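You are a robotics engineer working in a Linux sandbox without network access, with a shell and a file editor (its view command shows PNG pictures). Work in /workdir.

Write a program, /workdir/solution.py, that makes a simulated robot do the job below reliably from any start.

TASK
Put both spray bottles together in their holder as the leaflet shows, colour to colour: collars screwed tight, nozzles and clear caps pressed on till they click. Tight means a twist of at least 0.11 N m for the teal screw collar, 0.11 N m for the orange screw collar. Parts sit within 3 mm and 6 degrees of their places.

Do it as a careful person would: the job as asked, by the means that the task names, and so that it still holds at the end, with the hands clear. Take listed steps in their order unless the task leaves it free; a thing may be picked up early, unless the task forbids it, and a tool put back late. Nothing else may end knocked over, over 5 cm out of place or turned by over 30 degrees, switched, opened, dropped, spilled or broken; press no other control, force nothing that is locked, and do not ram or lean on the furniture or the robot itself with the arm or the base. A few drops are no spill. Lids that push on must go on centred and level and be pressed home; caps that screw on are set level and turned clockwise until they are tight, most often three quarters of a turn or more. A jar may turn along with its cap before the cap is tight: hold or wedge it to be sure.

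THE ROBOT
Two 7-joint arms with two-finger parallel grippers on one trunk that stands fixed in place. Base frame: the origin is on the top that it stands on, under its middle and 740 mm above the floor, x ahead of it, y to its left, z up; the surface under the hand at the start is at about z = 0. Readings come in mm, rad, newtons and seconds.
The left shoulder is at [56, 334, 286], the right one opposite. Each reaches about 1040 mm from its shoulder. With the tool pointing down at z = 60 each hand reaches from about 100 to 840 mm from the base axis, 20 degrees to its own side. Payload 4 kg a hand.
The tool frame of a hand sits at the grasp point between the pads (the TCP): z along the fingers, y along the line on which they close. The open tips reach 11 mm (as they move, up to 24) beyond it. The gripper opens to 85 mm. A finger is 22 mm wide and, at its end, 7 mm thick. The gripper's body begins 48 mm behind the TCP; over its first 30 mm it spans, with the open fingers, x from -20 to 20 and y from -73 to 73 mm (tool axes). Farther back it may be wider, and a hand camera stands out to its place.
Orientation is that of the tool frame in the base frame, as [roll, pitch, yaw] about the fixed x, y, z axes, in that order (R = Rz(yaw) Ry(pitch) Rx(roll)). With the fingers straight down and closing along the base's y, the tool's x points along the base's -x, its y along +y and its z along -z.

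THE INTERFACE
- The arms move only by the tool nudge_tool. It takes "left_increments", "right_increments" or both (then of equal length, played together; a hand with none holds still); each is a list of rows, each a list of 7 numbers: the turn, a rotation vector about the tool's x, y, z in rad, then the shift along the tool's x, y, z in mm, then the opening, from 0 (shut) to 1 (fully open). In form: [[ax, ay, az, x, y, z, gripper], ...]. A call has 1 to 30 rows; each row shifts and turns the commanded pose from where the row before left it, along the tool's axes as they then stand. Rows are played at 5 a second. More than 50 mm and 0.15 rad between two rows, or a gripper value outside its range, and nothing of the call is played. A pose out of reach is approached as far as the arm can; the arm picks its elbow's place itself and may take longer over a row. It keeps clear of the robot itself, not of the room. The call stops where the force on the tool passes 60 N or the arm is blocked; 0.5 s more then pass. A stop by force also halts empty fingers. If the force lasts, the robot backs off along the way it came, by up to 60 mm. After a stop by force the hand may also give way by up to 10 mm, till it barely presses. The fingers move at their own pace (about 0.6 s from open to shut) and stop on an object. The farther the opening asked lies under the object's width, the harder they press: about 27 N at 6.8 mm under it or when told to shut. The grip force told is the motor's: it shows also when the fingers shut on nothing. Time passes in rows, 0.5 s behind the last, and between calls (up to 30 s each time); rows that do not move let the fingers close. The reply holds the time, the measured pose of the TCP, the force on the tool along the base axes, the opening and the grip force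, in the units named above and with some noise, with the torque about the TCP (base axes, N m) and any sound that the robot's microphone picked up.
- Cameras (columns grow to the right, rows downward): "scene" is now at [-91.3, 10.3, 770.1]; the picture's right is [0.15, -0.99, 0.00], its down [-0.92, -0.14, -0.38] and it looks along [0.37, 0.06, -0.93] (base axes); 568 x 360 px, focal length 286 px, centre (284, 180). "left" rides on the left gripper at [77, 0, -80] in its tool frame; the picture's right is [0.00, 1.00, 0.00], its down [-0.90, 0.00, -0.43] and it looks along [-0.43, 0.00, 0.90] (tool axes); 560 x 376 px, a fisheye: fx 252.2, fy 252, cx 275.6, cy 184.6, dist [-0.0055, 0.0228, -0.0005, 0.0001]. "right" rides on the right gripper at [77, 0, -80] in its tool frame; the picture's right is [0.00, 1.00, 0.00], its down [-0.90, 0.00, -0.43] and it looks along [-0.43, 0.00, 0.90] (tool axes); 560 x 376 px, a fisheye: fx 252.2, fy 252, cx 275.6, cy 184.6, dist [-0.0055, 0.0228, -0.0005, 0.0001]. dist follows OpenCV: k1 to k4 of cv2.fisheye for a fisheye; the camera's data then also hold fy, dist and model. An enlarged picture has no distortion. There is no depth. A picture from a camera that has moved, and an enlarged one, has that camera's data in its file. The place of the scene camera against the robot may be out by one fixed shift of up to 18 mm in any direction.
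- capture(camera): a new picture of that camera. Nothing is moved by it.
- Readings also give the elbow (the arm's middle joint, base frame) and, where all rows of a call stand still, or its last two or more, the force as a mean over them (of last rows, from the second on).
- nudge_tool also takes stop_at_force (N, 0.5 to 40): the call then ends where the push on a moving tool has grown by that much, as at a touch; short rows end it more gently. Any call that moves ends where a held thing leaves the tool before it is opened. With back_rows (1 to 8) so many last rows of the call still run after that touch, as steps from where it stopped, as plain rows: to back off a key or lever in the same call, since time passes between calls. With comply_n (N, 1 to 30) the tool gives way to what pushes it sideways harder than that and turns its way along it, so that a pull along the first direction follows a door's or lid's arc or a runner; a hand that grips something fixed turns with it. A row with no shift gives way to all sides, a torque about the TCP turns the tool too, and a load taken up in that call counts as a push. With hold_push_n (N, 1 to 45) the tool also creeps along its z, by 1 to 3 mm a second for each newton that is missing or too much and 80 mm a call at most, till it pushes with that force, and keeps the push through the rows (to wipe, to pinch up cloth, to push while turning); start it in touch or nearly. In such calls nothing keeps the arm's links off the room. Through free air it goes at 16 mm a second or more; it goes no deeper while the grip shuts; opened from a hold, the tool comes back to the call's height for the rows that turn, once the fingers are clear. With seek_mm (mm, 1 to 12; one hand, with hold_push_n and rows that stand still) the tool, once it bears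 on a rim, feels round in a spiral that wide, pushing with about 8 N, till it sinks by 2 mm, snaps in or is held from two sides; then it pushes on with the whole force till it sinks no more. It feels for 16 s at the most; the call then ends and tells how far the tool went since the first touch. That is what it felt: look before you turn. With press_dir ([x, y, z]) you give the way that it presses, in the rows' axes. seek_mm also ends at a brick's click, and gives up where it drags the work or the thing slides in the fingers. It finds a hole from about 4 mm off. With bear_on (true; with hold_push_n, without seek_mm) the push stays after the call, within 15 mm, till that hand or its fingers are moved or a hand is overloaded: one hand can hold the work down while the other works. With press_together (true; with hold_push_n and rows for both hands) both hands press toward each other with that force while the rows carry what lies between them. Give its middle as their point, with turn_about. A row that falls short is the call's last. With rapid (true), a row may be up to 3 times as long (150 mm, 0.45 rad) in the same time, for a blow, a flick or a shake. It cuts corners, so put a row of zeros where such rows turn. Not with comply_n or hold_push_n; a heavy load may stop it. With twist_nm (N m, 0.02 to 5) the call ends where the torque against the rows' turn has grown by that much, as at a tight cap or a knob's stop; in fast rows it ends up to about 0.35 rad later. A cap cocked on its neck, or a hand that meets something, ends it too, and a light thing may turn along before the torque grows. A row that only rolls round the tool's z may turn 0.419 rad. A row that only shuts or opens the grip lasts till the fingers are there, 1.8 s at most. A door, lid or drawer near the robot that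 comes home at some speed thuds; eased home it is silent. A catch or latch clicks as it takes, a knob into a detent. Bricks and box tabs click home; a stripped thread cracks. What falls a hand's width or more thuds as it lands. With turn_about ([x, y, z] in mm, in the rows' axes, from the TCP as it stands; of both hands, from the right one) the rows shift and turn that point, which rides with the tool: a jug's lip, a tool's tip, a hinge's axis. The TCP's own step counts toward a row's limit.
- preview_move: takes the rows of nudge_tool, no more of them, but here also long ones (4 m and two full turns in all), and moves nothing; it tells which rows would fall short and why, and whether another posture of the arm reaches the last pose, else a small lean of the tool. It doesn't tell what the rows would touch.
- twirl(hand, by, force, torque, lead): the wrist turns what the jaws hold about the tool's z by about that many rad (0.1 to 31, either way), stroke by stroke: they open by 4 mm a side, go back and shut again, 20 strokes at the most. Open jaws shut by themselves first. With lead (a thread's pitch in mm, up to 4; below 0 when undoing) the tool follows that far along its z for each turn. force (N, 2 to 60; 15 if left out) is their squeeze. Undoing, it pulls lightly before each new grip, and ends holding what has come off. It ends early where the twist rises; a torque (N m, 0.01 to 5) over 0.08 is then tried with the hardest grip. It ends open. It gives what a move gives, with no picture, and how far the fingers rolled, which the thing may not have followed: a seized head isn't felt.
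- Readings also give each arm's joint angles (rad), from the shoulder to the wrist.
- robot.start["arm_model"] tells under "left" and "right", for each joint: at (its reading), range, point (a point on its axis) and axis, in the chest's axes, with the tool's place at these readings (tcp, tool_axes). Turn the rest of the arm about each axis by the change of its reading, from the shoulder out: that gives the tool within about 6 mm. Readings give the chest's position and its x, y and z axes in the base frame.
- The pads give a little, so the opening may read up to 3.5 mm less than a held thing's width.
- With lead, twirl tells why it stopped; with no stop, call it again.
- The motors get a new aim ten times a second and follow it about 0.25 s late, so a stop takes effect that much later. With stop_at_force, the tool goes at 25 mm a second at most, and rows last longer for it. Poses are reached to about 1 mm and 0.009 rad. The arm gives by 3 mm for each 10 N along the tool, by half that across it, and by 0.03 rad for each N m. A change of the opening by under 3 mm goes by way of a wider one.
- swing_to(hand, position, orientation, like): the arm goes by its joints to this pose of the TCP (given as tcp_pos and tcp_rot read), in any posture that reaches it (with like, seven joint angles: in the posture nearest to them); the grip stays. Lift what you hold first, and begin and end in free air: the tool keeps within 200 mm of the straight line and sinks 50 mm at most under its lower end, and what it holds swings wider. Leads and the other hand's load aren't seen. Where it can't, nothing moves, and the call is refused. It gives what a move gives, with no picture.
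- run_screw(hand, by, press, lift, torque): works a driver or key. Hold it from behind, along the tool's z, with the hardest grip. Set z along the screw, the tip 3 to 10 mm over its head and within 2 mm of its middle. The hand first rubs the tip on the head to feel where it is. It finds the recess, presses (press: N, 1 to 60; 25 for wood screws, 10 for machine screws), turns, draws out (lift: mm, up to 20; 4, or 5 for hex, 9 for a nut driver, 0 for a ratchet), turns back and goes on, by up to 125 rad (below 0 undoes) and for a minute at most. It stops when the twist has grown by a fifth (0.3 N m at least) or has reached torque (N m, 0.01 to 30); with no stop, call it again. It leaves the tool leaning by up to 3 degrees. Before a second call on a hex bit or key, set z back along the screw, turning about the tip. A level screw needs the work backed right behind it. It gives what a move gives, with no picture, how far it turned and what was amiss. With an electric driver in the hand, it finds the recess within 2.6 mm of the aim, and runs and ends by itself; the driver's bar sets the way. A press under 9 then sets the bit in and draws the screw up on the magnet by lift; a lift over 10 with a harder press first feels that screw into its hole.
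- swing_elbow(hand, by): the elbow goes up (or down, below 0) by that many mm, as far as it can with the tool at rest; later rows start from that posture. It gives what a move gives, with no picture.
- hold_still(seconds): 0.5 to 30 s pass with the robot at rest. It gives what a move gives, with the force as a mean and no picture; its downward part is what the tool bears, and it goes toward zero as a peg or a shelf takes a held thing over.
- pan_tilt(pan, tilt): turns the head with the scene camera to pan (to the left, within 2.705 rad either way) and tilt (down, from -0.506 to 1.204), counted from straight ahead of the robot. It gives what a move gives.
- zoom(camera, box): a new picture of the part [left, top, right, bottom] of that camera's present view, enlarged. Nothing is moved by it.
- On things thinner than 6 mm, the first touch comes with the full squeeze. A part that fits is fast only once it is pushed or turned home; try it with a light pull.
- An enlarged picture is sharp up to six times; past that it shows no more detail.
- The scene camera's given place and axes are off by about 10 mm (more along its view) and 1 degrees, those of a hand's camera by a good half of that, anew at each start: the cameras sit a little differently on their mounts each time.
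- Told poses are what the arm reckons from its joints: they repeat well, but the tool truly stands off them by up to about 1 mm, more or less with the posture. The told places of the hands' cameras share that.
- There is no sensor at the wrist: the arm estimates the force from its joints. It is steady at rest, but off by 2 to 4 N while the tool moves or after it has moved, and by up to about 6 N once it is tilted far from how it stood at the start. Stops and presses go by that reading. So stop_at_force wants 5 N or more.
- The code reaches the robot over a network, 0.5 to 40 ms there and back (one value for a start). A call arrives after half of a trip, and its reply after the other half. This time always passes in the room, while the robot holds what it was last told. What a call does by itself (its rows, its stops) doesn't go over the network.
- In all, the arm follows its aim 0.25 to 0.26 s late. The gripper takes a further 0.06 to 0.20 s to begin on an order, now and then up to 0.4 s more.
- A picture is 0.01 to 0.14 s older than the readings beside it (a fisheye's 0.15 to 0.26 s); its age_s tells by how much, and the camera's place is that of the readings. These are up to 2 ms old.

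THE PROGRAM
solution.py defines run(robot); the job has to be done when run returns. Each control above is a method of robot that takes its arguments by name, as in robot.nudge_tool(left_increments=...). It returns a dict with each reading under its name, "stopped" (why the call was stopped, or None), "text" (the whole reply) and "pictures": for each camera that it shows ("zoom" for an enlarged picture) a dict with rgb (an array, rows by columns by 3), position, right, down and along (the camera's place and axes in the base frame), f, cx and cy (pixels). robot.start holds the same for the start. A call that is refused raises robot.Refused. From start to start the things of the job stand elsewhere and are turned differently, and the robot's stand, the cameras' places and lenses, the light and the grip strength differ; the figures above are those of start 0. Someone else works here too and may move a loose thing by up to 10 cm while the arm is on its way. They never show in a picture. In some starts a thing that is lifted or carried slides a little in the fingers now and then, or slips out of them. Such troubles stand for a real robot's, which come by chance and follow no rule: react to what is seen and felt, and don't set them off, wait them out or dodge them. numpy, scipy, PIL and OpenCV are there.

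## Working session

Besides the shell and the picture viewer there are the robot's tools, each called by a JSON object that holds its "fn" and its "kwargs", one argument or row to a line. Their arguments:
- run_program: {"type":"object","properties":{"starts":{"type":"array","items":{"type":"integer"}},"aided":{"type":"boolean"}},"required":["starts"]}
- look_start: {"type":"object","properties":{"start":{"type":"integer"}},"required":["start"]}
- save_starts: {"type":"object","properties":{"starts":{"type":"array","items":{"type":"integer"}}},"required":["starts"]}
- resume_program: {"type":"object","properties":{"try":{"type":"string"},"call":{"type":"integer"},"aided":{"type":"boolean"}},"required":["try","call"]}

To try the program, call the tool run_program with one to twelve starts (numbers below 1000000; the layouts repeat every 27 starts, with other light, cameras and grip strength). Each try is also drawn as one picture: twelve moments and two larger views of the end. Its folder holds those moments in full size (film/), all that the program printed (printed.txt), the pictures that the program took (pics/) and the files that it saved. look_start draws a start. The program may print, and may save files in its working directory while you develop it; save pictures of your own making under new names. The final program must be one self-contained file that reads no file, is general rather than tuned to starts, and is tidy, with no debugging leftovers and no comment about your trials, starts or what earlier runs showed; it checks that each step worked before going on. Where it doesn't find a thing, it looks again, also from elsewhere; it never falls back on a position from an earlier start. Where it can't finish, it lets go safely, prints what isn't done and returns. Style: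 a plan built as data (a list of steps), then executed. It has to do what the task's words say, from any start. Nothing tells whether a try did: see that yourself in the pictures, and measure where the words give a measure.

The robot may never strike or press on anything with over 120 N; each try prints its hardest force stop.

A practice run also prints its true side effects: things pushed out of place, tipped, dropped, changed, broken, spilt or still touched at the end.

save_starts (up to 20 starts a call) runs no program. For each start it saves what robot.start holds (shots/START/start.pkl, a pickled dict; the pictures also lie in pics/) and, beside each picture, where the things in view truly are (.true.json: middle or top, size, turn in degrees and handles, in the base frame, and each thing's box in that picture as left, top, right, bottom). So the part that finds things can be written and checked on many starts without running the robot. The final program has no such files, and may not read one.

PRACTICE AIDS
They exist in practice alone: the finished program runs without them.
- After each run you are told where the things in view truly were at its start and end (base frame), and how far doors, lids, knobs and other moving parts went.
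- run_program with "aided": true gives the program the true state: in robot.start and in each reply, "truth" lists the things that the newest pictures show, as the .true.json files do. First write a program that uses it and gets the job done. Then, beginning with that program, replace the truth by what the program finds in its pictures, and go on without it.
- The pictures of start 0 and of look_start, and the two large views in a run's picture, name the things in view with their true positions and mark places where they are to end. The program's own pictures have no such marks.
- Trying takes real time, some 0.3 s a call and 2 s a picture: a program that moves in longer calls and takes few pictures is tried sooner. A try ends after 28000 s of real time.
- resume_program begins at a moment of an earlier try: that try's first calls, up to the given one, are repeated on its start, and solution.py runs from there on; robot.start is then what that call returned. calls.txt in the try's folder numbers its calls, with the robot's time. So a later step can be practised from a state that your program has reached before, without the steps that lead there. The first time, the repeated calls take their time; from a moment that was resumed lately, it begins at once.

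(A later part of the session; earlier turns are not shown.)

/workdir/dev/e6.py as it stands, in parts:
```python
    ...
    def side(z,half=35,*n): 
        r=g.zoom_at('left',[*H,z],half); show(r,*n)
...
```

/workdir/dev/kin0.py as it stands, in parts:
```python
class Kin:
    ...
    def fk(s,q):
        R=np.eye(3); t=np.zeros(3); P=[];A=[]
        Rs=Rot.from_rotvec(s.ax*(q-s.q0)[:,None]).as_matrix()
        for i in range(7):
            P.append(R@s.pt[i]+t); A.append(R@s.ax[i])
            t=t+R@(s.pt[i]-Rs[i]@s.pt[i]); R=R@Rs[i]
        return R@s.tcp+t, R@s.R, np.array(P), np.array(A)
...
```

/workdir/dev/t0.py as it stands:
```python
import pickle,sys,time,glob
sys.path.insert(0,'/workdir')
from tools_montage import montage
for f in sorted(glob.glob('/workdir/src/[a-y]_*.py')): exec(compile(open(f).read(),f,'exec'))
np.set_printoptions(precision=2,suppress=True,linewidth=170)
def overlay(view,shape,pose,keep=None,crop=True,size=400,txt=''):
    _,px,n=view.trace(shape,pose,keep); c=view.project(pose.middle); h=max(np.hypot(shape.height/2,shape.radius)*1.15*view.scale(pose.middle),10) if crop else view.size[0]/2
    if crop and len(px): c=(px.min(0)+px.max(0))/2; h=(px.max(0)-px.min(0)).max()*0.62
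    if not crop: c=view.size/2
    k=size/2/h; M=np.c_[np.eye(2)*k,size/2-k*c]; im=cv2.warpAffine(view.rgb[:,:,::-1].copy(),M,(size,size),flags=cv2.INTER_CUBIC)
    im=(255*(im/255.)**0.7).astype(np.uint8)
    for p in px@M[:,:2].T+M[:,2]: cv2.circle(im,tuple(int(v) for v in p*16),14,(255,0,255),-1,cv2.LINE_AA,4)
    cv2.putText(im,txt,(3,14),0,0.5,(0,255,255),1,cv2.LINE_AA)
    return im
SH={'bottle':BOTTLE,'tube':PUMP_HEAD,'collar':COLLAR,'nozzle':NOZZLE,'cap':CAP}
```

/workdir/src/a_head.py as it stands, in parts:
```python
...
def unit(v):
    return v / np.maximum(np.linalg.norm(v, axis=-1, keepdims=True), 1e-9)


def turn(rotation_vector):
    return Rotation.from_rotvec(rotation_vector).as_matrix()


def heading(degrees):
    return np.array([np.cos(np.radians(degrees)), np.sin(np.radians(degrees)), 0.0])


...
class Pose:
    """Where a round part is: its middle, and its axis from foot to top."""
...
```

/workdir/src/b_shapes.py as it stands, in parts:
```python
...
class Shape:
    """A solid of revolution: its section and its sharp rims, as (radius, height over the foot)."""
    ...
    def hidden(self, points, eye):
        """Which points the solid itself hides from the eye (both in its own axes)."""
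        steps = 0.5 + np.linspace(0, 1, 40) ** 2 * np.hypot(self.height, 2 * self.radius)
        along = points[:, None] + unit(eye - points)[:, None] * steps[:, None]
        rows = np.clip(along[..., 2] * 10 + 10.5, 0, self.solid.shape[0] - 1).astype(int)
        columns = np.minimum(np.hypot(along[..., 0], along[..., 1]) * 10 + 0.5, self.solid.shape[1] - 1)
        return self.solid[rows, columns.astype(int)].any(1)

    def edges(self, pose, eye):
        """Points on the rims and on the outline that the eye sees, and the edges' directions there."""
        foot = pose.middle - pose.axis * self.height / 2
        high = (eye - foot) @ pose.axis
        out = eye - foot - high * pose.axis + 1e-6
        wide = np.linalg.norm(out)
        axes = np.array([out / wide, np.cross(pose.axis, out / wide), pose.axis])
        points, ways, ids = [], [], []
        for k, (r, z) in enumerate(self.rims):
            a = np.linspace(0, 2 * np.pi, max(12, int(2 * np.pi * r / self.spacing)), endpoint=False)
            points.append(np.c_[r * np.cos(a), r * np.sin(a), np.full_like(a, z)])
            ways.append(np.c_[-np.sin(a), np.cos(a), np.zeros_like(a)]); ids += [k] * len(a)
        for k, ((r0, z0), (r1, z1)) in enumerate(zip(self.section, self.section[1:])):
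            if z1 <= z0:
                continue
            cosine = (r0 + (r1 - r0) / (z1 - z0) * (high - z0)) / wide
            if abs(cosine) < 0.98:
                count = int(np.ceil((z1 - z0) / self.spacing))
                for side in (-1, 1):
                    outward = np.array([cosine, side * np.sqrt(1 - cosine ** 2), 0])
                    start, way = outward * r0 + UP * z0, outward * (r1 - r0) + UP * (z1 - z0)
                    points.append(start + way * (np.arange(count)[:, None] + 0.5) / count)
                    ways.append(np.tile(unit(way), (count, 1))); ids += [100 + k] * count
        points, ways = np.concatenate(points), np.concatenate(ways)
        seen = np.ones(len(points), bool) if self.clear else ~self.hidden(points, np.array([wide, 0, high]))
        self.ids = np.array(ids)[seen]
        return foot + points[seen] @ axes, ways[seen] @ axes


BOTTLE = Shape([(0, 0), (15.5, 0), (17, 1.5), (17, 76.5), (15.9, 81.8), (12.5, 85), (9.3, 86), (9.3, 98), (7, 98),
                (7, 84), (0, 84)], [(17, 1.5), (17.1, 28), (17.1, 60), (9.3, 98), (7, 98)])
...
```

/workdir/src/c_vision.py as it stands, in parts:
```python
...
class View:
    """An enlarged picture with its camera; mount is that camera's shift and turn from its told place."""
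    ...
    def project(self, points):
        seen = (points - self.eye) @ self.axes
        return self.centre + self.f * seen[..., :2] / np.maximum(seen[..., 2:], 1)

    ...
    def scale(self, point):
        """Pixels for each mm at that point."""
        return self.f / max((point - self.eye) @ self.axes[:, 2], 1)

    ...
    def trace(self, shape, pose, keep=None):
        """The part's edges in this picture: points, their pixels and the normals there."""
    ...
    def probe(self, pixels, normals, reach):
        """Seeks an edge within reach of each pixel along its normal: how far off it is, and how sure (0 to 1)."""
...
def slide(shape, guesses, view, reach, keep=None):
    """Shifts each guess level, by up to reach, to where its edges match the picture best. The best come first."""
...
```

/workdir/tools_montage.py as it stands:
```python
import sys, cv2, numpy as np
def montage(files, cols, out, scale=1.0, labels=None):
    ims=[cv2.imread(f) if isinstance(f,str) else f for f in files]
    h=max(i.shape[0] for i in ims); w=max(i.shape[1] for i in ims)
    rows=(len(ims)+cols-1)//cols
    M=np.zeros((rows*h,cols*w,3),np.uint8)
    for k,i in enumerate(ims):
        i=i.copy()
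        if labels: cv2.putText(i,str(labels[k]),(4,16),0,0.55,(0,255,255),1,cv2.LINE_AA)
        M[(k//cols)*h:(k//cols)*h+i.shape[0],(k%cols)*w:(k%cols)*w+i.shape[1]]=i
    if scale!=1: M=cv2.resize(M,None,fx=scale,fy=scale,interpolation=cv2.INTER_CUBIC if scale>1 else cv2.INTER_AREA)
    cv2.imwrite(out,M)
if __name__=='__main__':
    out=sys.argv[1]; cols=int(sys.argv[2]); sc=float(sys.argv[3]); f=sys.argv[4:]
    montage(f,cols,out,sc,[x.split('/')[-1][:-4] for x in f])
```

View /workdir/tmp/a.png

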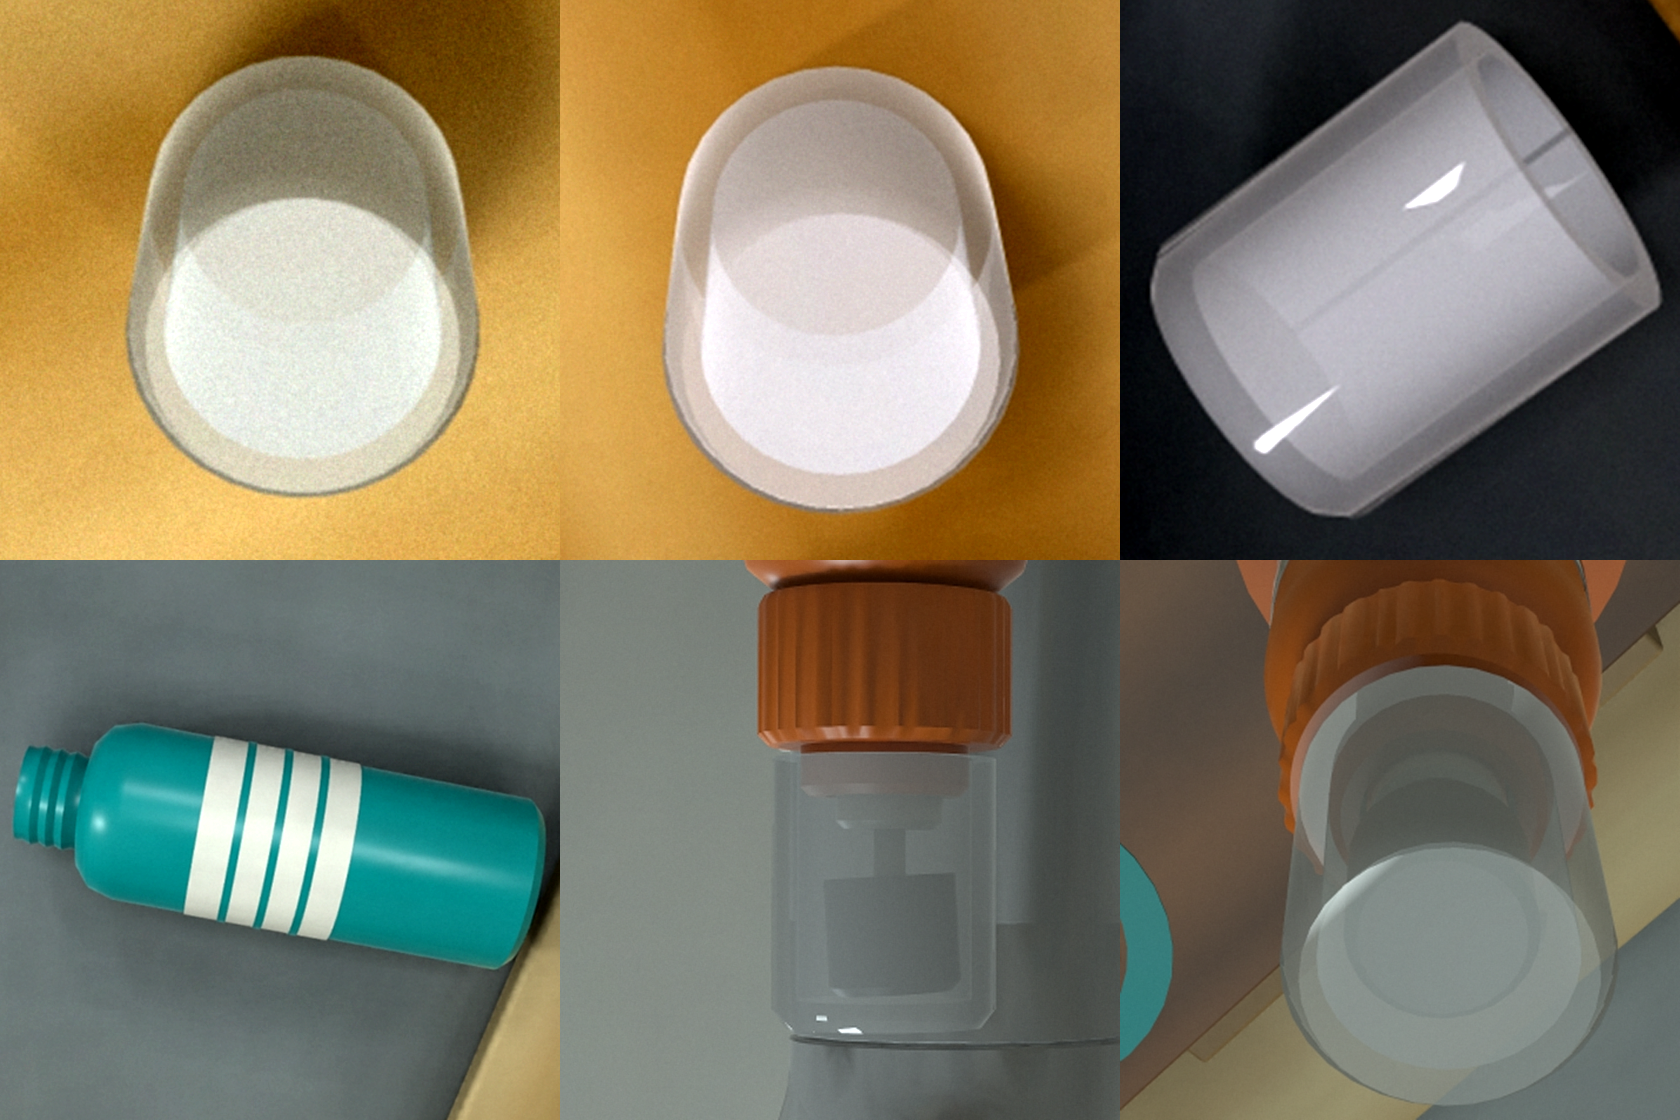

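View /workdir/tmp/b.png

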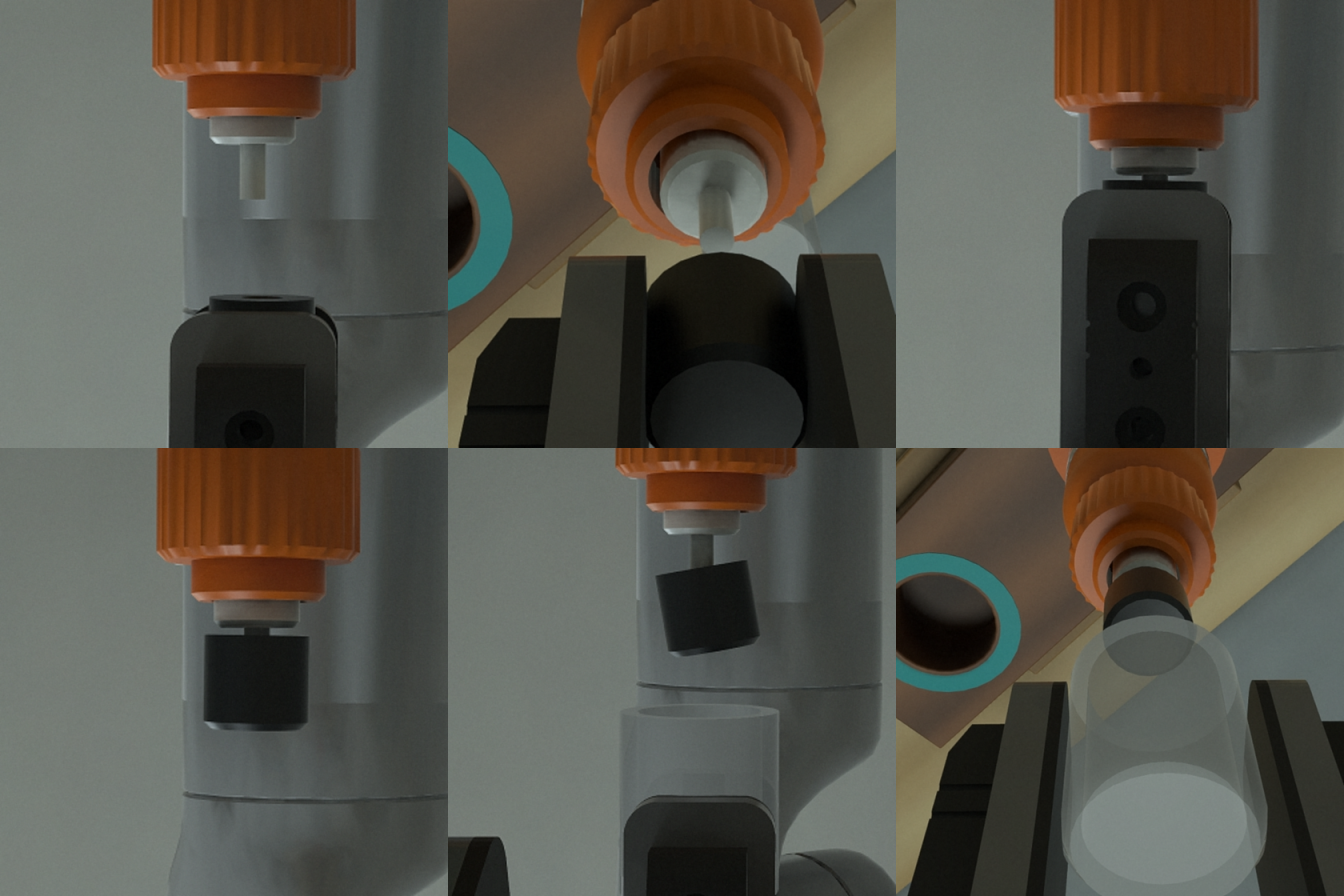

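```bash
cd /workdir; python - <<'EOF'
s=open('src/b_shapes.py').read()
a=s.index("        points, ways, ids = [], [], []"); b=s.index("BOTTLE = ")
s=s[:a]+'''        sides = np.diff(self.section, axis=0)
        points, ways, ids = [], [], []
        for k, (r, z) in enumerate(np.r_[self.rims, self.section[1:-1]]):
            a = np.linspace(0, 2 * np.pi, max(12, int(2 * np.pi * r / self.spacing)), endpoint=False)
            if k >= len(self.rims):  # a soft corner shows only where it is the outline
                if (self.rims == (r, z)).all(1).any():
                    continue
                facing = [dz * (wide * np.cos(a) - r) > dr * (high - z) for dr, dz in sides[k - len(self.rims):][:2]]
                a = a[facing[0] != facing[1]]
            points.append(np.c_[r * np.cos(a), r * np.sin(a), np.full_like(a, z)])
            ways.append(np.c_[-np.sin(a), np.cos(a), np.zeros_like(a)]); ids += [k] * len(a)
        for k, ((r, z), (dr, dz)) in enumerate(zip(self.section, sides)):
            cosine = (r + dr / dz * (high - z)) / wide if dz > 0 else 1
            if abs(cosine) < 0.98:
                sine = np.sqrt(1 - cosine ** 2)
                count = int(np.ceil(dz * max(wide / np.hypot(wide, high), 0.3) / self.spacing))
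                for outward in np.array([[cosine, sine, 0], [cosine, -sine, 0]]):
                    way = outward * dr + UP * dz
                    points.append(outward * r + UP * z + way * (np.arange(count)[:, None] + 0.5) / count)
                    ways.append(np.tile(unit(way), (count, 1))); ids += [100 + k] * count
        points, ways = np.concatenate(points), np.concatenate(ways)
        seen = np.ones(len(points), bool) if self.clear else ~self.hidden(points, np.array([wide, 0, high]))
        self.ids = np.array(ids)[seen]
        return foot + points[seen] @ axes, ways[seen] @ axes


BOTTLE = Shape([(0, 0), (15.5, 0), (17, 1.5), (17, 76.5), (15.9, 81.8), (12.5, 85), (9.3, 86), (9.3, 98), (7, 98),
                (7, 84), (0, 84)], [(17.1, 35), (17.1, 62), (9.3, 98), (7, 98)])
PUMP = Shape([(0, 0), (1.25, 0), (1.25, 55), (4.75, 63), (4.75, 88), (9, 88), (9, 90.5), (6.2, 90.5), (6.2, 100.3),
              (5.3, 101.2), (1.9, 101.2), (1.9, 110), (0, 110)], [(9, 88), (9, 90.5), (6.2, 100.3), (1.9, 110)])
PUMP_HEAD = Shape([(0, 0), (9, 0), (9, 2), (6, 2), (6, 13), (5.2, 14), (1.8, 14), (1.8, 22), (0, 22)],
                  [(9, 2), (6, 13), (1.8, 22)])
COLLAR = Shape([(10, 0), (13.8, 0), (13.8, 15), (12.8, 16), (9.5, 16), (9.5, 22), (6.9, 22), (6.9, 14), (10, 14)],
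               [(10, 0), (13.8, 15), (9.5, 22), (6.9, 22)])
NOZZLE = Shape([(2.5, 0), (7.5, 0), (7.5, 12), (6.5, 13), (0, 13), (0, 7), (2.5, 7)],
               [(2.5, 0), (7.5, 0), (7.5, 12), (6.5, 13)])
CAP = Shape([(0, 26), (9.7, 26), (9.7, 0), (12.3, 0), (12.3, 28), (11, 30), (0, 30)],
            [(9.7, 0), (12.3, 0), (11, 30)], clear=True)
RING = Shape([(19.35, 0), (26, 0)], [(19.35, 0), (26, 0)], clear=True)


'''
open('src/b_shapes.py','w').write(s)
EOF
cat > dev/t1.py <<'EOF'
exec(open('dev/t0.py').read())
cal=pickle.load(open('tmp/cal.pkl','rb')); R={}; acc={}
for st in (0,10,23):
    d=pickle.load(open(f'runs/014_start{st}/data.pkl','rb'))
    for t,a,b,c,_ in d['parts']:
        k=t['name'].split()[-1]; sh=SH[k]; V=[View(x[2],cal[st,x[0]]) for x in (b,c)]; m=np.array(t['centre'])+(44*UP if k=='tube' else 0)
        if k=='nozzle': m[2]-=.5
        tl=np.radians(t['tilt'])
        G=[Pose(m,heading(y)*np.sin(tl)+UP*np.cos(tl)) for y in (range(0,360,15) if 0<t['tilt']<180 else [0])]
        G=slide(sh,G,V[0],5); w=.1 if t['tilt'] else .003
        p=max((fit(sh,g,V,[3,3,1,w,w,w]) for g in G[:4]),key=lambda p:p.score); 
        print(st,k,t['tilt'],p.middle-m,'%.1f sc %.2f'%(p.tilt,p.score),end=' | ')
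        R.setdefault(k,[]).append((V,p))
        for v in V:
            P,px,n=v.trace(sh,p); ids=sh.ids; sc=v.scale(p.middle); off,sure=v.probe(px,n,max(.9*sc,2))
            rad=P-p.middle; rad=unit(rad-np.outer(rad@p.axis,p.axis))
            J=np.array([((v.project(P+.01*mv)-px)*n).sum(1)*100/sc for mv in (rad,p.axis)]).T
            for i in set(ids): acc.setdefault((k,i),[]).append(np.c_[J,off/sc,sure][ids==i])
print()
for (k,i),L in sorted(acc.items()):
    A=np.concatenate(L); w=A[:,3]; sh=SH[k]
    if len(A)<60: continue
    x=np.linalg.solve(A[:,:2].T*w@A[:,:2]+np.eye(2)*.5,A[:,:2].T*w@A[:,2])
    print(k,'side' if i>=100 else 'rim' if i<len(sh.rims) else 'soft',sh.section[i-100] if i>=100 else np.r_[sh.rims,sh.section[1:-1]][i],'n',len(A),'sure %.2f'%w.mean(),'d',x,'rms %.2f'%np.sqrt(np.average((A[:,:2]@x-A[:,2])**2,weights=w)))
montage([overlay(V[1],SH[k],p) for k in ('bottle','cap','tube') for V,p in R[k][1:5]],4,'tmp/a.png',0.85)
EOF
python dev/t1.py
```

```text
0 nozzle 0 [ 0.43  1.01 -0.69] 0.0 sc 0.76 | 0 cap 0 [1.52 2.24 0.22] 0.0 sc 0.34 | 0 cap 0 [0.73 1.36 0.27] 0.0 sc 0.41 | 0 nozzle 0 [ 0.98  0.74 -0.11] 0.0 sc 0.78 | 0 tube 0 [ 0.32  0.58 -0.84] 0.0 sc 0.72 | 0 bottle 0 [ 0.71  0.92 -0.83] 0.1 sc 0.66 | 0 tube 0 [ 0.53  0.16 -0.59] 0.0 sc 0.77 | 0 bottle 90 [ 0.24 -0.34  0.12] 92.8 sc 0.31 | 0 collar 0 [ 0.46  0.36 -1.14] 0.0 sc 0.69 | 0 collar 0 [0.8  0.91 0.61] 0.0 sc 0.72 | 10 nozzle 0 [-0.4   1.    0.61] 0.0 sc 0.73 | 10 tube 0 [-1.09  0.3  -0.5 ] 0.0 sc 0.61 | 10 cap 0 [-1.25 -0.64 -0.21] 0.0 sc 0.52 | 10 collar 0 [ 0.02 -0.84 -0.42] 0.0 sc 0.59 | 10 bottle 0 [-0.85  0.    0.53] 0.0 sc 0.64 | 10 collar 0 [-0.94 -0.84 -0.85] 0.0 sc 0.70 | 10 cap 90 [ 0.13 -0.27  0.57] 90.6 sc 0.54 | 10 tube 0 [-1.47  0.09  0.28] 0.0 sc 0.81 | 10 bottle 0 [-2.69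  0.55  0.18] 0.0 sc 0.47 | 10 nozzle 180 [-0.57  0.06 -0.09] 176.9 sc 0.77 | 23 collar 20 [-0.9   0.74 -0.8 ] 19.9 sc 0.68 | 23 bottle 0 [-0.7   0.56  0.12] 0.0 sc 0.74 | 23 tube 0 [-0.75  0.76 -0.27] 0.0 sc 0.75 | 23 cap 0 [-0.19  0.51 -0.36] 0.0 sc 0.54 | 23 tube 0 [-0.48  0.72 -0.34] 0.0 sc 0.74 | 23 bottle 0 [-0.59  0.18 -0.29] 0.0 sc 0.65 | 23 nozzle 0 [ 0.03  0.54 -0.18] 0.0 sc 0.73 | 23 collar 31 [ 0.1   0.7  -1.39] 30.0 sc 0.69 | 23 cap 0 [ 0.66  0.98 -0.29] 0.0 sc 0.38 | 23 nozzle 0 [0.04 1.11 0.44] 0.0 sc 0.62 | 
bottle rim [17.1 35. ] n 180 sure 0.88 d [ 0.06 -0.14] rms 0.38
bottle rim [17.1 62. ] n 204 sure 0.89 d [-0.    0.57] rms 0.40
bottle rim [ 9.3 98. ] n 212 sure 0.83 d [-0.13 -0.22] rms 0.44
bottle rim [ 7. 98.] n 140 sure 0.96 d [-0.25  0.28] rms 0.53
bottle soft [17.   1.5] n 95 sure 0.83 d [ 0.02 -0.29] rms 0.25
bottle soft [17.  76.5] n 82 sure 0.96 d [-0.09 -0.83] rms 0.35
bottle soft [15.9 81.8] n 102 sure 0.82 d [-0.14  0.06] rms 0.32
bottle side [17.   1.5] n 259 sure 0.74 d [0.04 0.  ] rms 0.42
cap rim [9.7 0. ] n 516 sure 0.45 d [ 0.22 -0.12] rms 0.43
cap rim [12.3  0. ] n 648 sure 0.59 d [ 0.17 -0.01] rms 0.36
cap rim [11. 30.] n 576 sure 0.75 d [0.04 0.03] rms 0.36
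cap soft [ 9.7 26. ] n 282 sure 0.66 d [0.05 0.86] rms 0.31
cap soft [12.3 28. ] n 302 sure 0.81 d [ 0.13 -0.84] rms 0.27
cap side [12.3  0. ] n 210 sure 0.88 d [ 0.12 -0.  ] rms 0.34
collar rim [10.  0.] n 110 sure 0.81 d [0.09 0.13] rms 0.23
collar rim [13.8 15. ] n 718 sure 0.83 d [0.21 0.1 ] rms 0.29
collar rim [ 9.5 22. ] n 516 sure 0.91 d [-0.08 -0.65] rms 0.23
collar rim [ 6.9 22. ] n 372 sure 0.99 d [-0.22  0.41] rms 0.20
collar soft [13.8  0. ] n 332 sure 0.88 d [-0.05 -0.23] rms 0.28
collar soft [ 6.9 14. ] n 172 sure 0.89 d [-0.18 -0.32] rms 0.28
collar side [13.8  0. ] n 116 sure 0.97 d [ 0.08 -0.  ] rms 0.26
nozzle rim [7.5 0. ] n 416 sure 0.90 d [-0.07  0.02] rms 0.28
nozzle rim [ 7.5 12. ] n 676 sure 0.98 d [-0.14  0.11] rms 0.23
nozzle rim [ 6.5 13. ] n 530 sure 0.94 d [0.09 0.55] rms 0.30
nozzle soft [ 0. 13.] n 60 sure 0.11 d [-0.    0.04] rms 0.66
nozzle side [7.5 0. ] n 114 sure 0.96 d [-0.26  0.  ] rms 0.25
tube rim [9. 2.] n 528 sure 0.97 d [ 0.14 -0.77] rms 0.22
tube rim [ 6. 13.] n 417 sure 0.82 d [-0.02  0.38] rms 0.34
tube rim [ 1.8 22. ] n 144 sure 0.70 d [0.11 0.2 ] rms 0.29
tube soft [9. 0.] n 296 sure 0.99 d [-0.03  0.05] rms 0.21
tube side [6. 2.] n 106 sure 0.81 d [-0.02  0.  ] rms 0.20
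tube side [ 1.8 14. ] n 82 sure 0.68 d [-0.05  0.  ] rms 0.17
```

View /workdir/tmp/a.png

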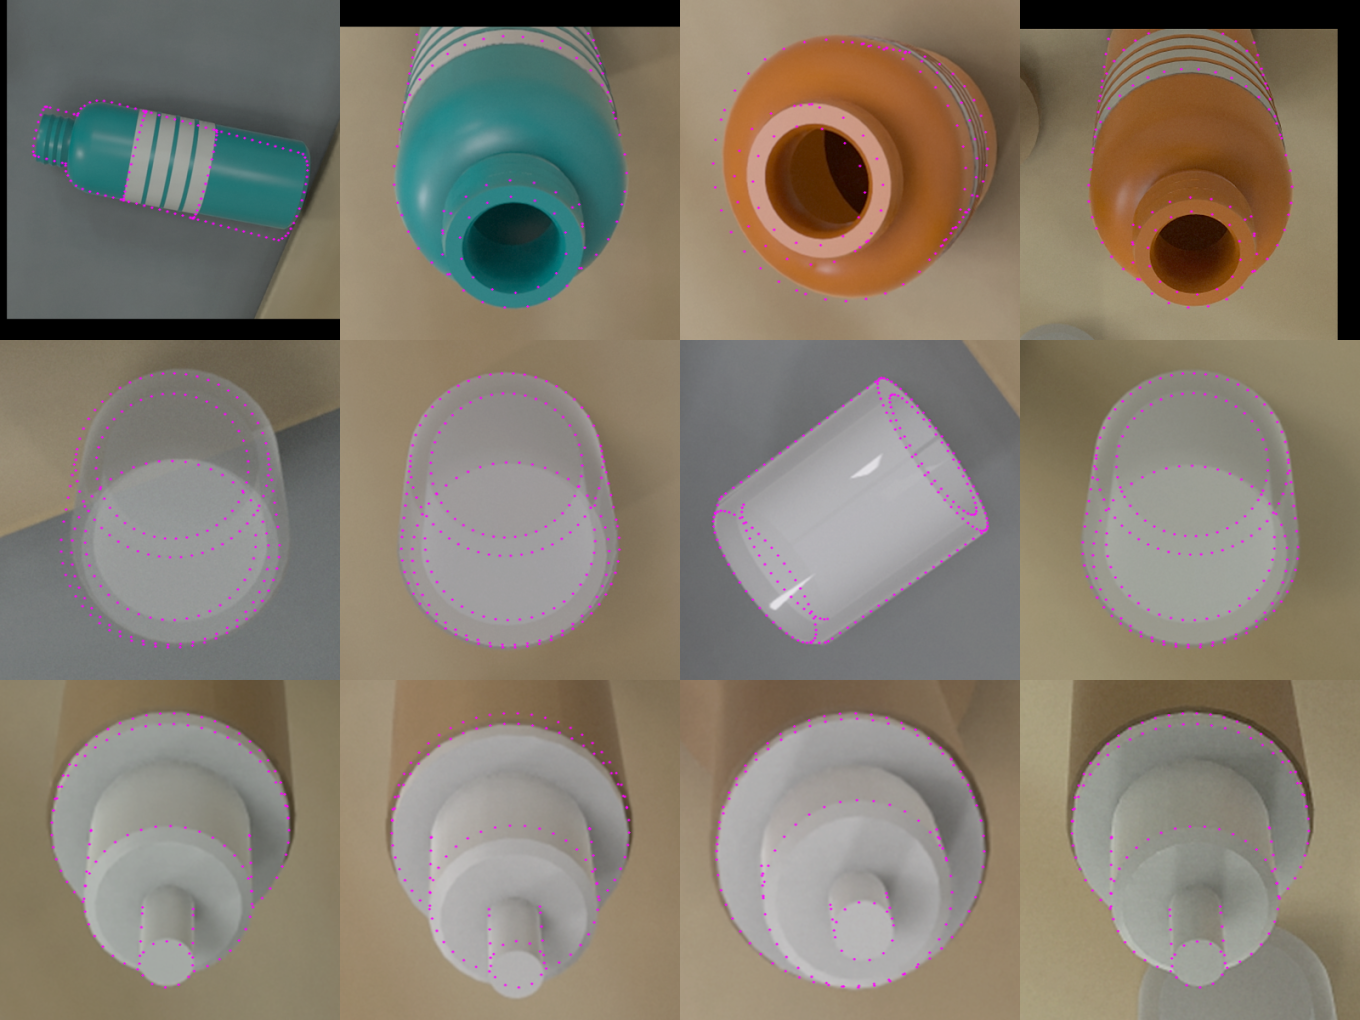

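```bash
cd /workdir; python -c "
import pickle,numpy as np
np.set_printoptions(precision=2,suppress=True,linewidth=170)
from scipy.spatial.transform import Rotation as Rot
exec(open('dev/kin0.py').read())
s=pickle.load(open('shots/0/start.pkl','rb'))
print([k for k in s])
for h in ('left','right'):
    k=Kin(s,h); print(k.lim.T); p,R,P,A=k.fk(np.zeros(7)); print(p,R,P,A,sep='\n')
for st in range(0,30,3):
    s=pickle.load(open(f'shots/{st}/start.pkl','rb')); print(st,s['chest position'],s['left_tcp_pos'],s['right_tcp_pos'],s['left_joint angles'][0::2],s['right_joint angles'][0::2],s['head pan, tilt'])
"; grep -n "would meet" -r runs/014*/printed.txt | cut -c1-420 | head -8; python tools_montage.py tmp/a.png 3 1 shots/{1,11,10,15,16,25}/pics/000_scene.png
```

```text
['stopped', 'text', 'time_s', 'left_tcp_pos', 'left_tcp_rot', 'left_wrist_force', 'left_wrist_torque', 'left_width', 'left_grip_force', 'left_joint angles', 'left_elbow', 'right_tcp_pos', 'right_tcp_rot', 'right_wrist_force', 'right_wrist_torque', 'right_width', 'right_grip_force', 'right_joint angles', 'right_elbow', 'chest position', 'chest axes', 'head pan, tilt', 'pictures', 'arm_model']
[[-3.05 -2.2  -3.05  0.03 -3.05 -2.04 -3.05]
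 [ 3.05  2.2   3.05  2.53  3.05  2.04  3.05]]
[  59.99  328.49 1330.38]
[[-1.  0.  0.]
 [-0. -1. -0.]
 [ 0. -0.  1.]]
[[  59.87  329.92  157.4 ]
 [  59.8   335.31  285.7 ]
 [  59.89  341.66  496.13]
 [  59.91  335.23  706.52]
 [  59.92  328.8   914.92]
 [  59.91  328.66 1020.88]
 [  59.96  328.5  1188.38]]
[[ 0.  0. -1.]
 [-0.  1.  0.]
 [ 0. -0.  1.]
 [-0.  1.  0.]
 [-0. -0.  1.]
 [-0.  1.  0.]
 [ 0. -0.  1.]]
[[-3.05 -2.2  -3.05  0.03 -3.05 -2.04 -3.05]
 [ 3.05  2.2   3.05  2.53  3.05  2.04  3.05]]
[  60.15 -328.65 1330.44]
[[-1.  0.  0.]
 [-0. -1.  0.]
 [ 0.  0.  1.]]
[[  60.13 -330.08  157.4 ]
 [  60.1  -335.48  285.7 ]
 [  60.11 -341.77  496.11]
 [  60.07 -335.47  706.55]
 [  60.17 -329.1   914.97]
 [  60.09 -328.86 1020.94]
 [  60.16 -328.69 1188.44]]
[[ 0.  0.  1.]
 [-0.  1.  0.]
 [-0.  0. -1.]
 [-0.  1. -0.]
 [-0. -0. -1.]
 [-0.  1. -0.]
 [-0. -0. -1.]]
0 [0.0, -0.1, 285.7] [449.3, 306.1, 337.5] [455.2, -64.6, 258.5] [-0.826, -1.473, 0.555, 2.505] [0.346, -0.379, 0.176, 2.398] [0.15, 1.185]
3 [-0.1, -0.1, 286.1] [466.3, 419.0, 359.6] [376.3, -6.2, 280.7] [0.597, 1.241, -0.379, -2.525] [0.78, -0.021, 0.007, 2.34] [0.007, 1.079]
6 [0.0, -0.2, 285.9] [427.0, 169.4, 354.0] [495.9, -223.2, 305.1] [-0.002, -0.545, 0.133, 2.599] [-0.368, -0.995, 0.431, 2.517] [0.047, 1.086]
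9 [0.1, 0.0, 285.8] [428.2, 167.4, 286.3] [405.9, -216.3, 354.0] [-0.122, -0.724, 0.227, 2.499] [-0.628, -1.299, 0.335, 2.463] [0.281, 1.141]
12 [0.1, -0.1, 285.6] [361.9, 101.7, 359.2] [431.2, -159.2, 322.9] [0.335, -0.379, 0.066, 2.428] [-0.117, -0.754, 0.223, 2.491] [0.112, 1.096]
15 [-0.0, -0.1, 285.7] [455.1, 68.1, 363.3] [421.7, -343.1, 331.1] [0.185, -0.698, 0.295, 2.32] [2.014, 1.447, 0.567, 2.539] [0.152, 1.014]
18 [-0.0, -0.0, 285.8] [440.6, 319.0, 300.5] [373.7, -43.8, 300.7] [-0.876, -1.389, 0.517, 2.567] [0.625, -0.152, 0.045, 2.36] [0.454, 1.124]
21 [0.1, -0.1, 285.9] [518.8, 441.7, 329.0] [375.4, -23.4, 259.8] [0.305, 0.909, -0.37, -2.576] [0.728, -0.056, 0.021, 2.354] [0.449, 0.998]
24 [-0.1, -0.1, 285.9] [440.8, 132.5, 266.0] [429.8, -163.6, 316.2] [0.003, -0.677, 0.262, 2.414] [-0.147, -0.78, 0.232, 2.489] [-0.337, 1.196]
27 [0.2, 0.1, 285.8] [452.8, 300.8, 280.9] [451.1, -89.5, 312.1] [-0.798, -1.47, 0.649, 2.4] [0.262, -0.44, 0.169, 2.443] [-0.122, 1.201]
runs/014_start0/printed.txt:4:#30 t45.7 left at [ 290.8 -252.1  211.5] err [ 8.8 74.9 -8.5] F [0.3, 0.1, -1.2] Tz -0.04 w 85.2 ['left hand out of reach, approached as far as the arm can: row 8 (row 8: the arm would meet the other arm; short by 33.0 mm and 0.087 rad)']
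runs/014_start0/printed.txt:5:#33 t46.5 left at [ 291.7 -252.1  211.9] err [ 9.7 74.9 71.9] F [0.2, -0.1, -1.2] Tz -0.02 w 85.2 ['left hand out of reach, approached as far as the arm can: row 1 (row 1: the arm would meet the other arm; short by 13.0 mm and 0.122 rad)']
runs/014_start0/printed.txt:6:#35 t47.2 left at [ 291.8 -252.1  211.9] err [ 9.8 74.9 11.9] F [0.2, -0.4, -1.2] Tz -0.02 w 85.2 ['left hand out of reach, approached as far as the arm can: row 1 (row 1: the arm would meet the other arm; short by 38.0 mm and 0.0 rad)']
runs/014_start0/printed.txt:7:#82 t97.4 right at [311.3 135.7 181. ] err [-3.61 -5.32  0.23] F [-0.8, -1.2, 0.3] Tz -0.18 w 85.2 ['right hand out of reach, approached as far as the arm can: row 5 (row 5: the arm would meet the other arm; short by 7.0 mm and 0.052 rad)']
runs/014_start10/printed.txt:6:#88 t106.3 right at [166.6 250.5 216.6] err [ 33.6 -30.5  -3.4] F [0.5, 0.4, 0.3] Tz -0.11 w 85.2 ['right hand out of reach, approached as far as the arm can: row 8 (row 8: the arm would meet the other arm; short by 46.0 mm and 0.07 rad)']
runs/014_start10/printed.txt:7:#91 t107.1 right at [165.8 250.5 214.2] err [ 32.8 -30.5  74.2] F [0.9, -0.2, 0.6] Tz -0.14 w 85.2 ['right hand out of reach, approached as far as the arm can: row 1 (row 1: the arm would meet the other arm; short by 8.0 mm and 0.105 rad)']
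runs/014_start10/printed.txt:8:#93 t107.9 right at [165.9 250.5 214.3] err [ 32.9 -30.5  14.3] F [0.9, -0.7, 0.0] Tz -0.13 w 85.2 ['right hand out of reach, approached as far as the arm can: row 1 (row 1: the arm would meet the other arm; short by 24.0 mm and 0.0 rad)']
runs/014_start10/printed.txt:10:#97 t111.5 right at [291.4 327.8 212.7] err [-23.6 -17.2  37.7] F [0.4, -0.9, 0.1] Tz -0.07 w 85.2 ['right hand out of reach, approached as far as the arm can: row 2 (row 2: the arm would meet the other arm; short by 6.0 mm and 0.122 rad)']
```

View /workdir/tmp/a.png

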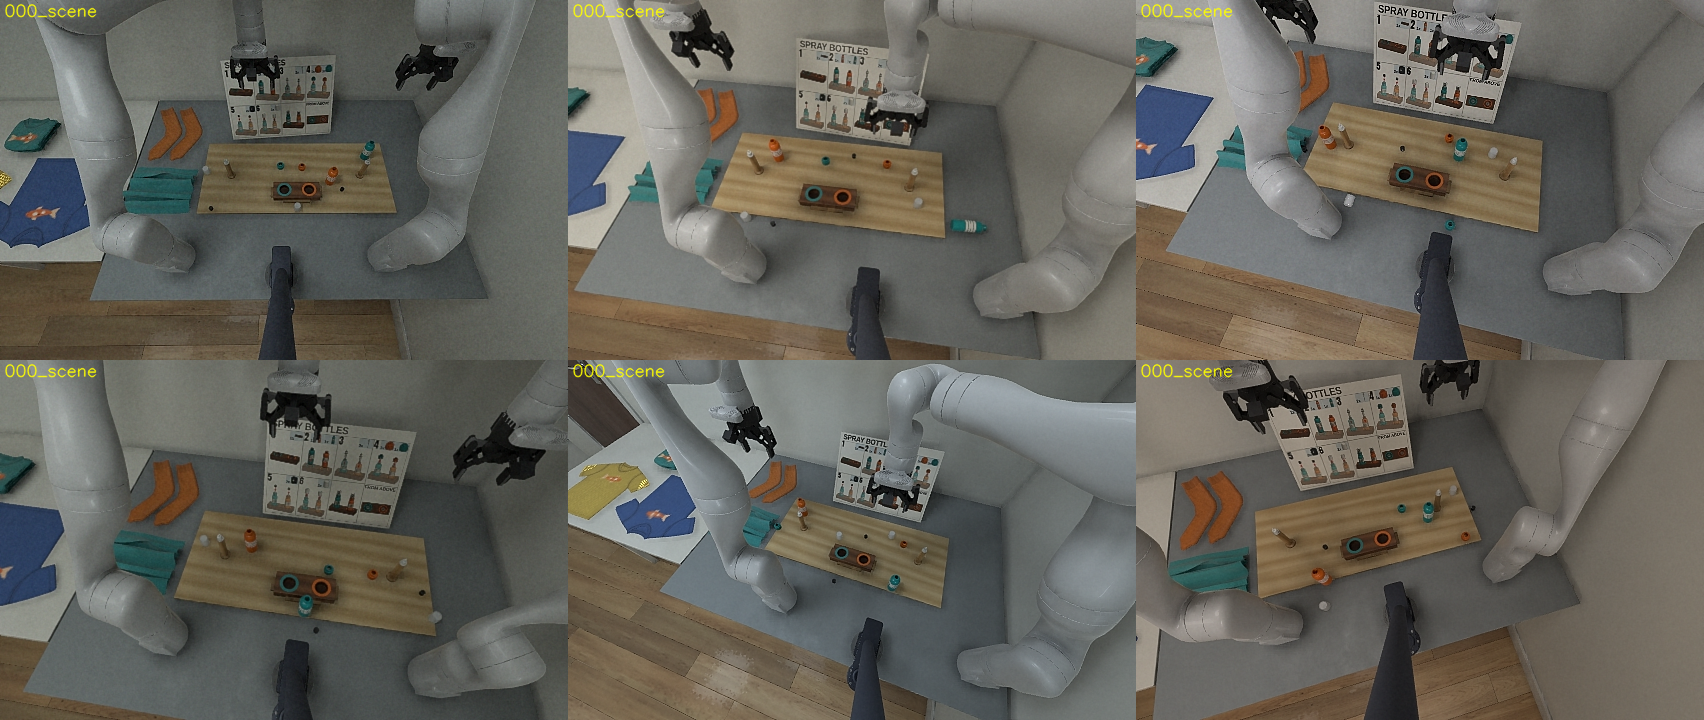

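```bash
cd /workdir; cat > src/e_arm.py <<'EOF'
# ---------------------------------------------------------------- the arms

UPPER_ARM, FOREARM, HAND_LENGTH = 421.0, 314.5, 309.5
FULL_OPENING = 85.0
LENS = np.array([77.0, 0.0, -80.0])
LENS_AXES = np.array([[0, 1, 0], [-0.9024, 0, -0.4309], [-0.4309, 0, 0.9024]]).T


class Trouble(Exception):
    """Something did not go as it should; the step may be tried again."""


def tool_axes(yaw, pitch=0.0):
    """Fingers down, the camera toward the heading yaw; pitch swings the fingers toward the camera's side."""
    return Rotation.from_euler("ZXY", [yaw, 180, pitch], degrees=True).as_matrix()


class Arm:
    def __init__(self, robot, name, readings):
        self.robot, self.name, self.readings = robot, name, readings
        self.side = 1 if name == "left" else -1
        self.shoulder = np.array([60.0, 330.0 * self.side, 286.0])
        self.mount = np.zeros(6)
        self.aim = self.place()
        self.opening = self.read("width")
        self.sounds = []

    def read(self, what):
        return np.array(self.readings[f"{self.name}_{what}"], float)

    def place(self):
        return self.read("tcp_pos"), Rotation.from_euler("xyz", self.read("tcp_rot")).as_matrix()

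    def call(self, control, **arguments):
        reply = getattr(self.robot, control)(**arguments)
        self.readings.update(reply)
        self.sounds += [line for line in reply["text"].splitlines() if line.startswith("heard")]
        return reply

    def outward(self, point):
        """The heading from the shoulder to a point."""
        return np.degrees(np.arctan2(point[1] - self.shoulder[1], point[0] - self.shoulder[0]))

    def posture(self, position, axes):
        """Joint angles for this tool pose with the elbow up, or None where a joint would be near its end."""
        wrist = position - HAND_LENGTH * axes[:, 2] - self.shoulder
        span = np.linalg.norm(wrist)
        if not 258 < span < 715:
            return None
        bend = np.arccos((span ** 2 - UPPER_ARM ** 2 - FOREARM ** 2) / (2 * UPPER_ARM * FOREARM))
        lean = np.arccos(wrist[2] / span) - np.arcsin(FOREARM * np.sin(bend) / span)
        pan = np.arctan2(wrist[1], wrist[0])
        rest = (turn(UP * pan) @ turn([0, lean + bend, 0])).T @ axes @ turn(UP * np.pi)
        sign = 1 if rest[0, 2] >= 0 else -1
        roll = np.arctan2(sign * rest[1, 2], sign * rest[0, 2])
        nod = sign * np.arccos(np.clip(rest[2, 2], -1, 1))
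        spin = np.arctan2(sign * rest[2, 1], -sign * rest[2, 0])
        if abs(nod) > 1.9 or abs(spin) > 2.8 or abs(pan) > 2.0:
            return None
        return np.array([-self.side * pan, lean, 0, bend, self.side * roll, nod, self.side * spin])

    def swing(self, position, axes):
        """Goes by the joints, through free air."""
        posture = self.posture(position, axes)
        if posture is None:
            raise Trouble(f"the {self.name} arm does not reach there")
        try:
            reply = self.call("swing_to", hand=self.name, position=position.tolist(), like=posture.tolist(),
                              orientation=Rotation.from_matrix(axes).as_euler("xyz").tolist())
        except self.robot.Refused as refusal:
            raise Trouble(f"the {self.name} arm has no way there ({refusal})")
        self.arrive(reply, position, axes)

    def arrive(self, reply, position, axes, may_stop=False):
        short = reply["stopped"] or "out of reach" in reply["text"]
        self.aim = self.place() if short else (position, axes)
        if short and not (may_stop and reply["stopped"]):
            raise Trouble(f"the {self.name} arm fell short ({reply['stopped'] or 'out of reach'})")
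        return bool(short)

    def move(self, position=None, axes=None, step=40.0, rest=0, **feel):
        """Goes in a straight line, then rests for so many rows. With a way to feel, tells whether that stopped it."""
        start, first = self.aim
        position = start if position is None else position
        axes = first if axes is None else axes
        spin = Rotation.from_matrix(first.T @ axes).as_rotvec()
        length = np.linalg.norm(position - start)
        only_rolls = length < 1e-6 and np.linalg.norm(spin[:2]) < 1e-6
        count = int(max(length / step, np.linalg.norm(spin) / (0.4 if only_rolls else 0.14))) + 1
        rows = [[*spin / count, *(first @ turn(spin * k / count)).T @ (position - start) / count] for k in range(count)]
        return self.play(rows + [[0] * 6] * rest, position, axes, **feel)

    def play(self, rows, position, axes, **feel):
        rows = [[float(value) for value in (*row, min(self.opening / FULL_OPENING, 1))] for row in rows]
        for k in range(0, len(rows), 30):
            reply = self.call("nudge_tool", **{f"{self.name}_increments": rows[k:k + 30]}, **feel)
            if self.arrive(reply, position, axes, may_stop=bool(feel)):
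                return True
        return False

    def grip(self, opening):
        self.opening = opening
        self.play([[0] * 6], *self.aim)

    def look(self, point, half):
        """An enlarged picture that reaches half mm round a point."""
        position, axes = self.place()
        seen = (axes @ LENS_AXES).T @ (point - position - axes @ LENS)
        pixel = np.array([275.6, 184.6]) + 252 * unit(seen[:2]) * np.arccos(unit(seen)[2])
        reach = 252 * np.arctan(half / np.linalg.norm(seen))
        pixel = np.clip(pixel, reach, np.array([560, 376]) - reach)
        box = np.r_[pixel - reach, pixel + reach].clip(0, [560, 376, 560, 376])
        return View(self.robot.zoom(camera=self.name, box=box.tolist())["pictures"]["zoom"], self.mount)


EOF
cat > dev/e8.py <<'EOF'
import pickle,time
np.set_printoptions(precision=2,suppress=True,linewidth=170)
def run(robot):
    rd=dict(robot.start); A={h:Arm(robot,h,rd) for h in ('left','right')}; T={}
    zoom=robot.zoom; last={}
    def z(**k):
        r=zoom(**k); last['p']=r['pictures']['zoom']
        for t in r.get('truth',[]): T[(t['name'],tuple(t['centre']))]=t
        return r
    robot.zoom=z
    def sw(a,p,R):
        t=rd['time_s']; t0=time.time(); a.swing(p,R); q=a.posture(p,R)
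        print(a.name,'swing',p,'dt %.1f real %.1f'%(rd['time_s']-t,time.time()-t0),'err',a.place()[0]-p,'dq',a.read('joint angles')-q)
    park={'left':(np.array([260,560,400.]),tool_axes(50)),'right':(np.array([330,-350,430.]),tool_axes(0))}
    for h in A: sw(A[h],*park[h])
    robot.pan_tilt(pan=0,tilt=1.13); p=robot.capture(camera='scene')['pictures']['scene']; sv=View(p)
    data={'survey':[],'rings':[],'parts':[],'scene':p,'settle':[]}
    for x0,x1 in ((50,310),(290,550)):
        for y0,y1 in ((-560,-150),(-170,240),(220,630)):
            uv=sv.project(np.array([[x,y,10.] for x in (x0,x1) for y in (y0,y1)]))
            robot.zoom(camera='scene',box=np.r_[np.maximum(uv.min(0),0),np.minimum(uv.max(0),[568,360])].tolist()); data['survey'].append(last['p'])
    data['truth0']=list(T.values()); H=np.array([t for t in T.values() if 'holder' in t['name']][0]['centre']); H[2]=37
    try:
      for h,a in A.items():
        for i,(dx,z_,rel) in enumerate(((0,320,0),(130,220,0),(0,150,-120),(0,150,0),(0,150,120))):
            P=H+[dx,0,z_-37]; R=tool_axes(a.outward(H)+rel)
            if i==0: sw(a,P,R)
            else: a.move(P,R)
            for k in range(3 if i in(0,1,3) and h=='left' else 1):
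                if k or not(i in(0,1,3) and h=='left'): a.move(rest=1)
                a.look(H,85); data['settle'].append((h,i,k,rd['time_s'],a.place()[0]-P,last['p']))
            data['rings'].append((h,a.place(),last['p']))
        a.move(H+[0,0,170])
        for t in sorted(data['truth0'],key=lambda t:t['centre'][1]):
            if t['name'].split()[-1] not in ('bottle','collar','nozzle','cap'): continue
            c=np.array(t['centre'])
            if (c[1]>0)!=(h=='left'): continue
            d=gap(c,a.shoulder); P=np.r_[c[:2],200]+heading(a.outward(c))*max(0,230-d)
            sw(a,P,tool_axes(a.outward(c))); a.move(rest=1)
            a.look(c,125); w=last['p']; a.look(c,65 if t['size'][2]>90 else 32); n=last['p']
            a.move(P-[0,0,45],tool_axes(a.outward(c)+50),rest=3); a.look(c,65 if t['size'][2]>90 else 28)
            data['parts'].append((t,(h,0,w),(h,0,n),(h,0,last['p']),list(T.values()))); a.move(P)
        sw(a,*park[h])
    except Trouble as e: print('TROUBLE',e)
    data['truth0']=list(T.values())
    pickle.dump(data,open('data.pkl','wb'))
    print('.\n'*30)
EOF
cat src/[a-y]_*.py dev/e8.py > solution.py
```

```text
(no output)
```

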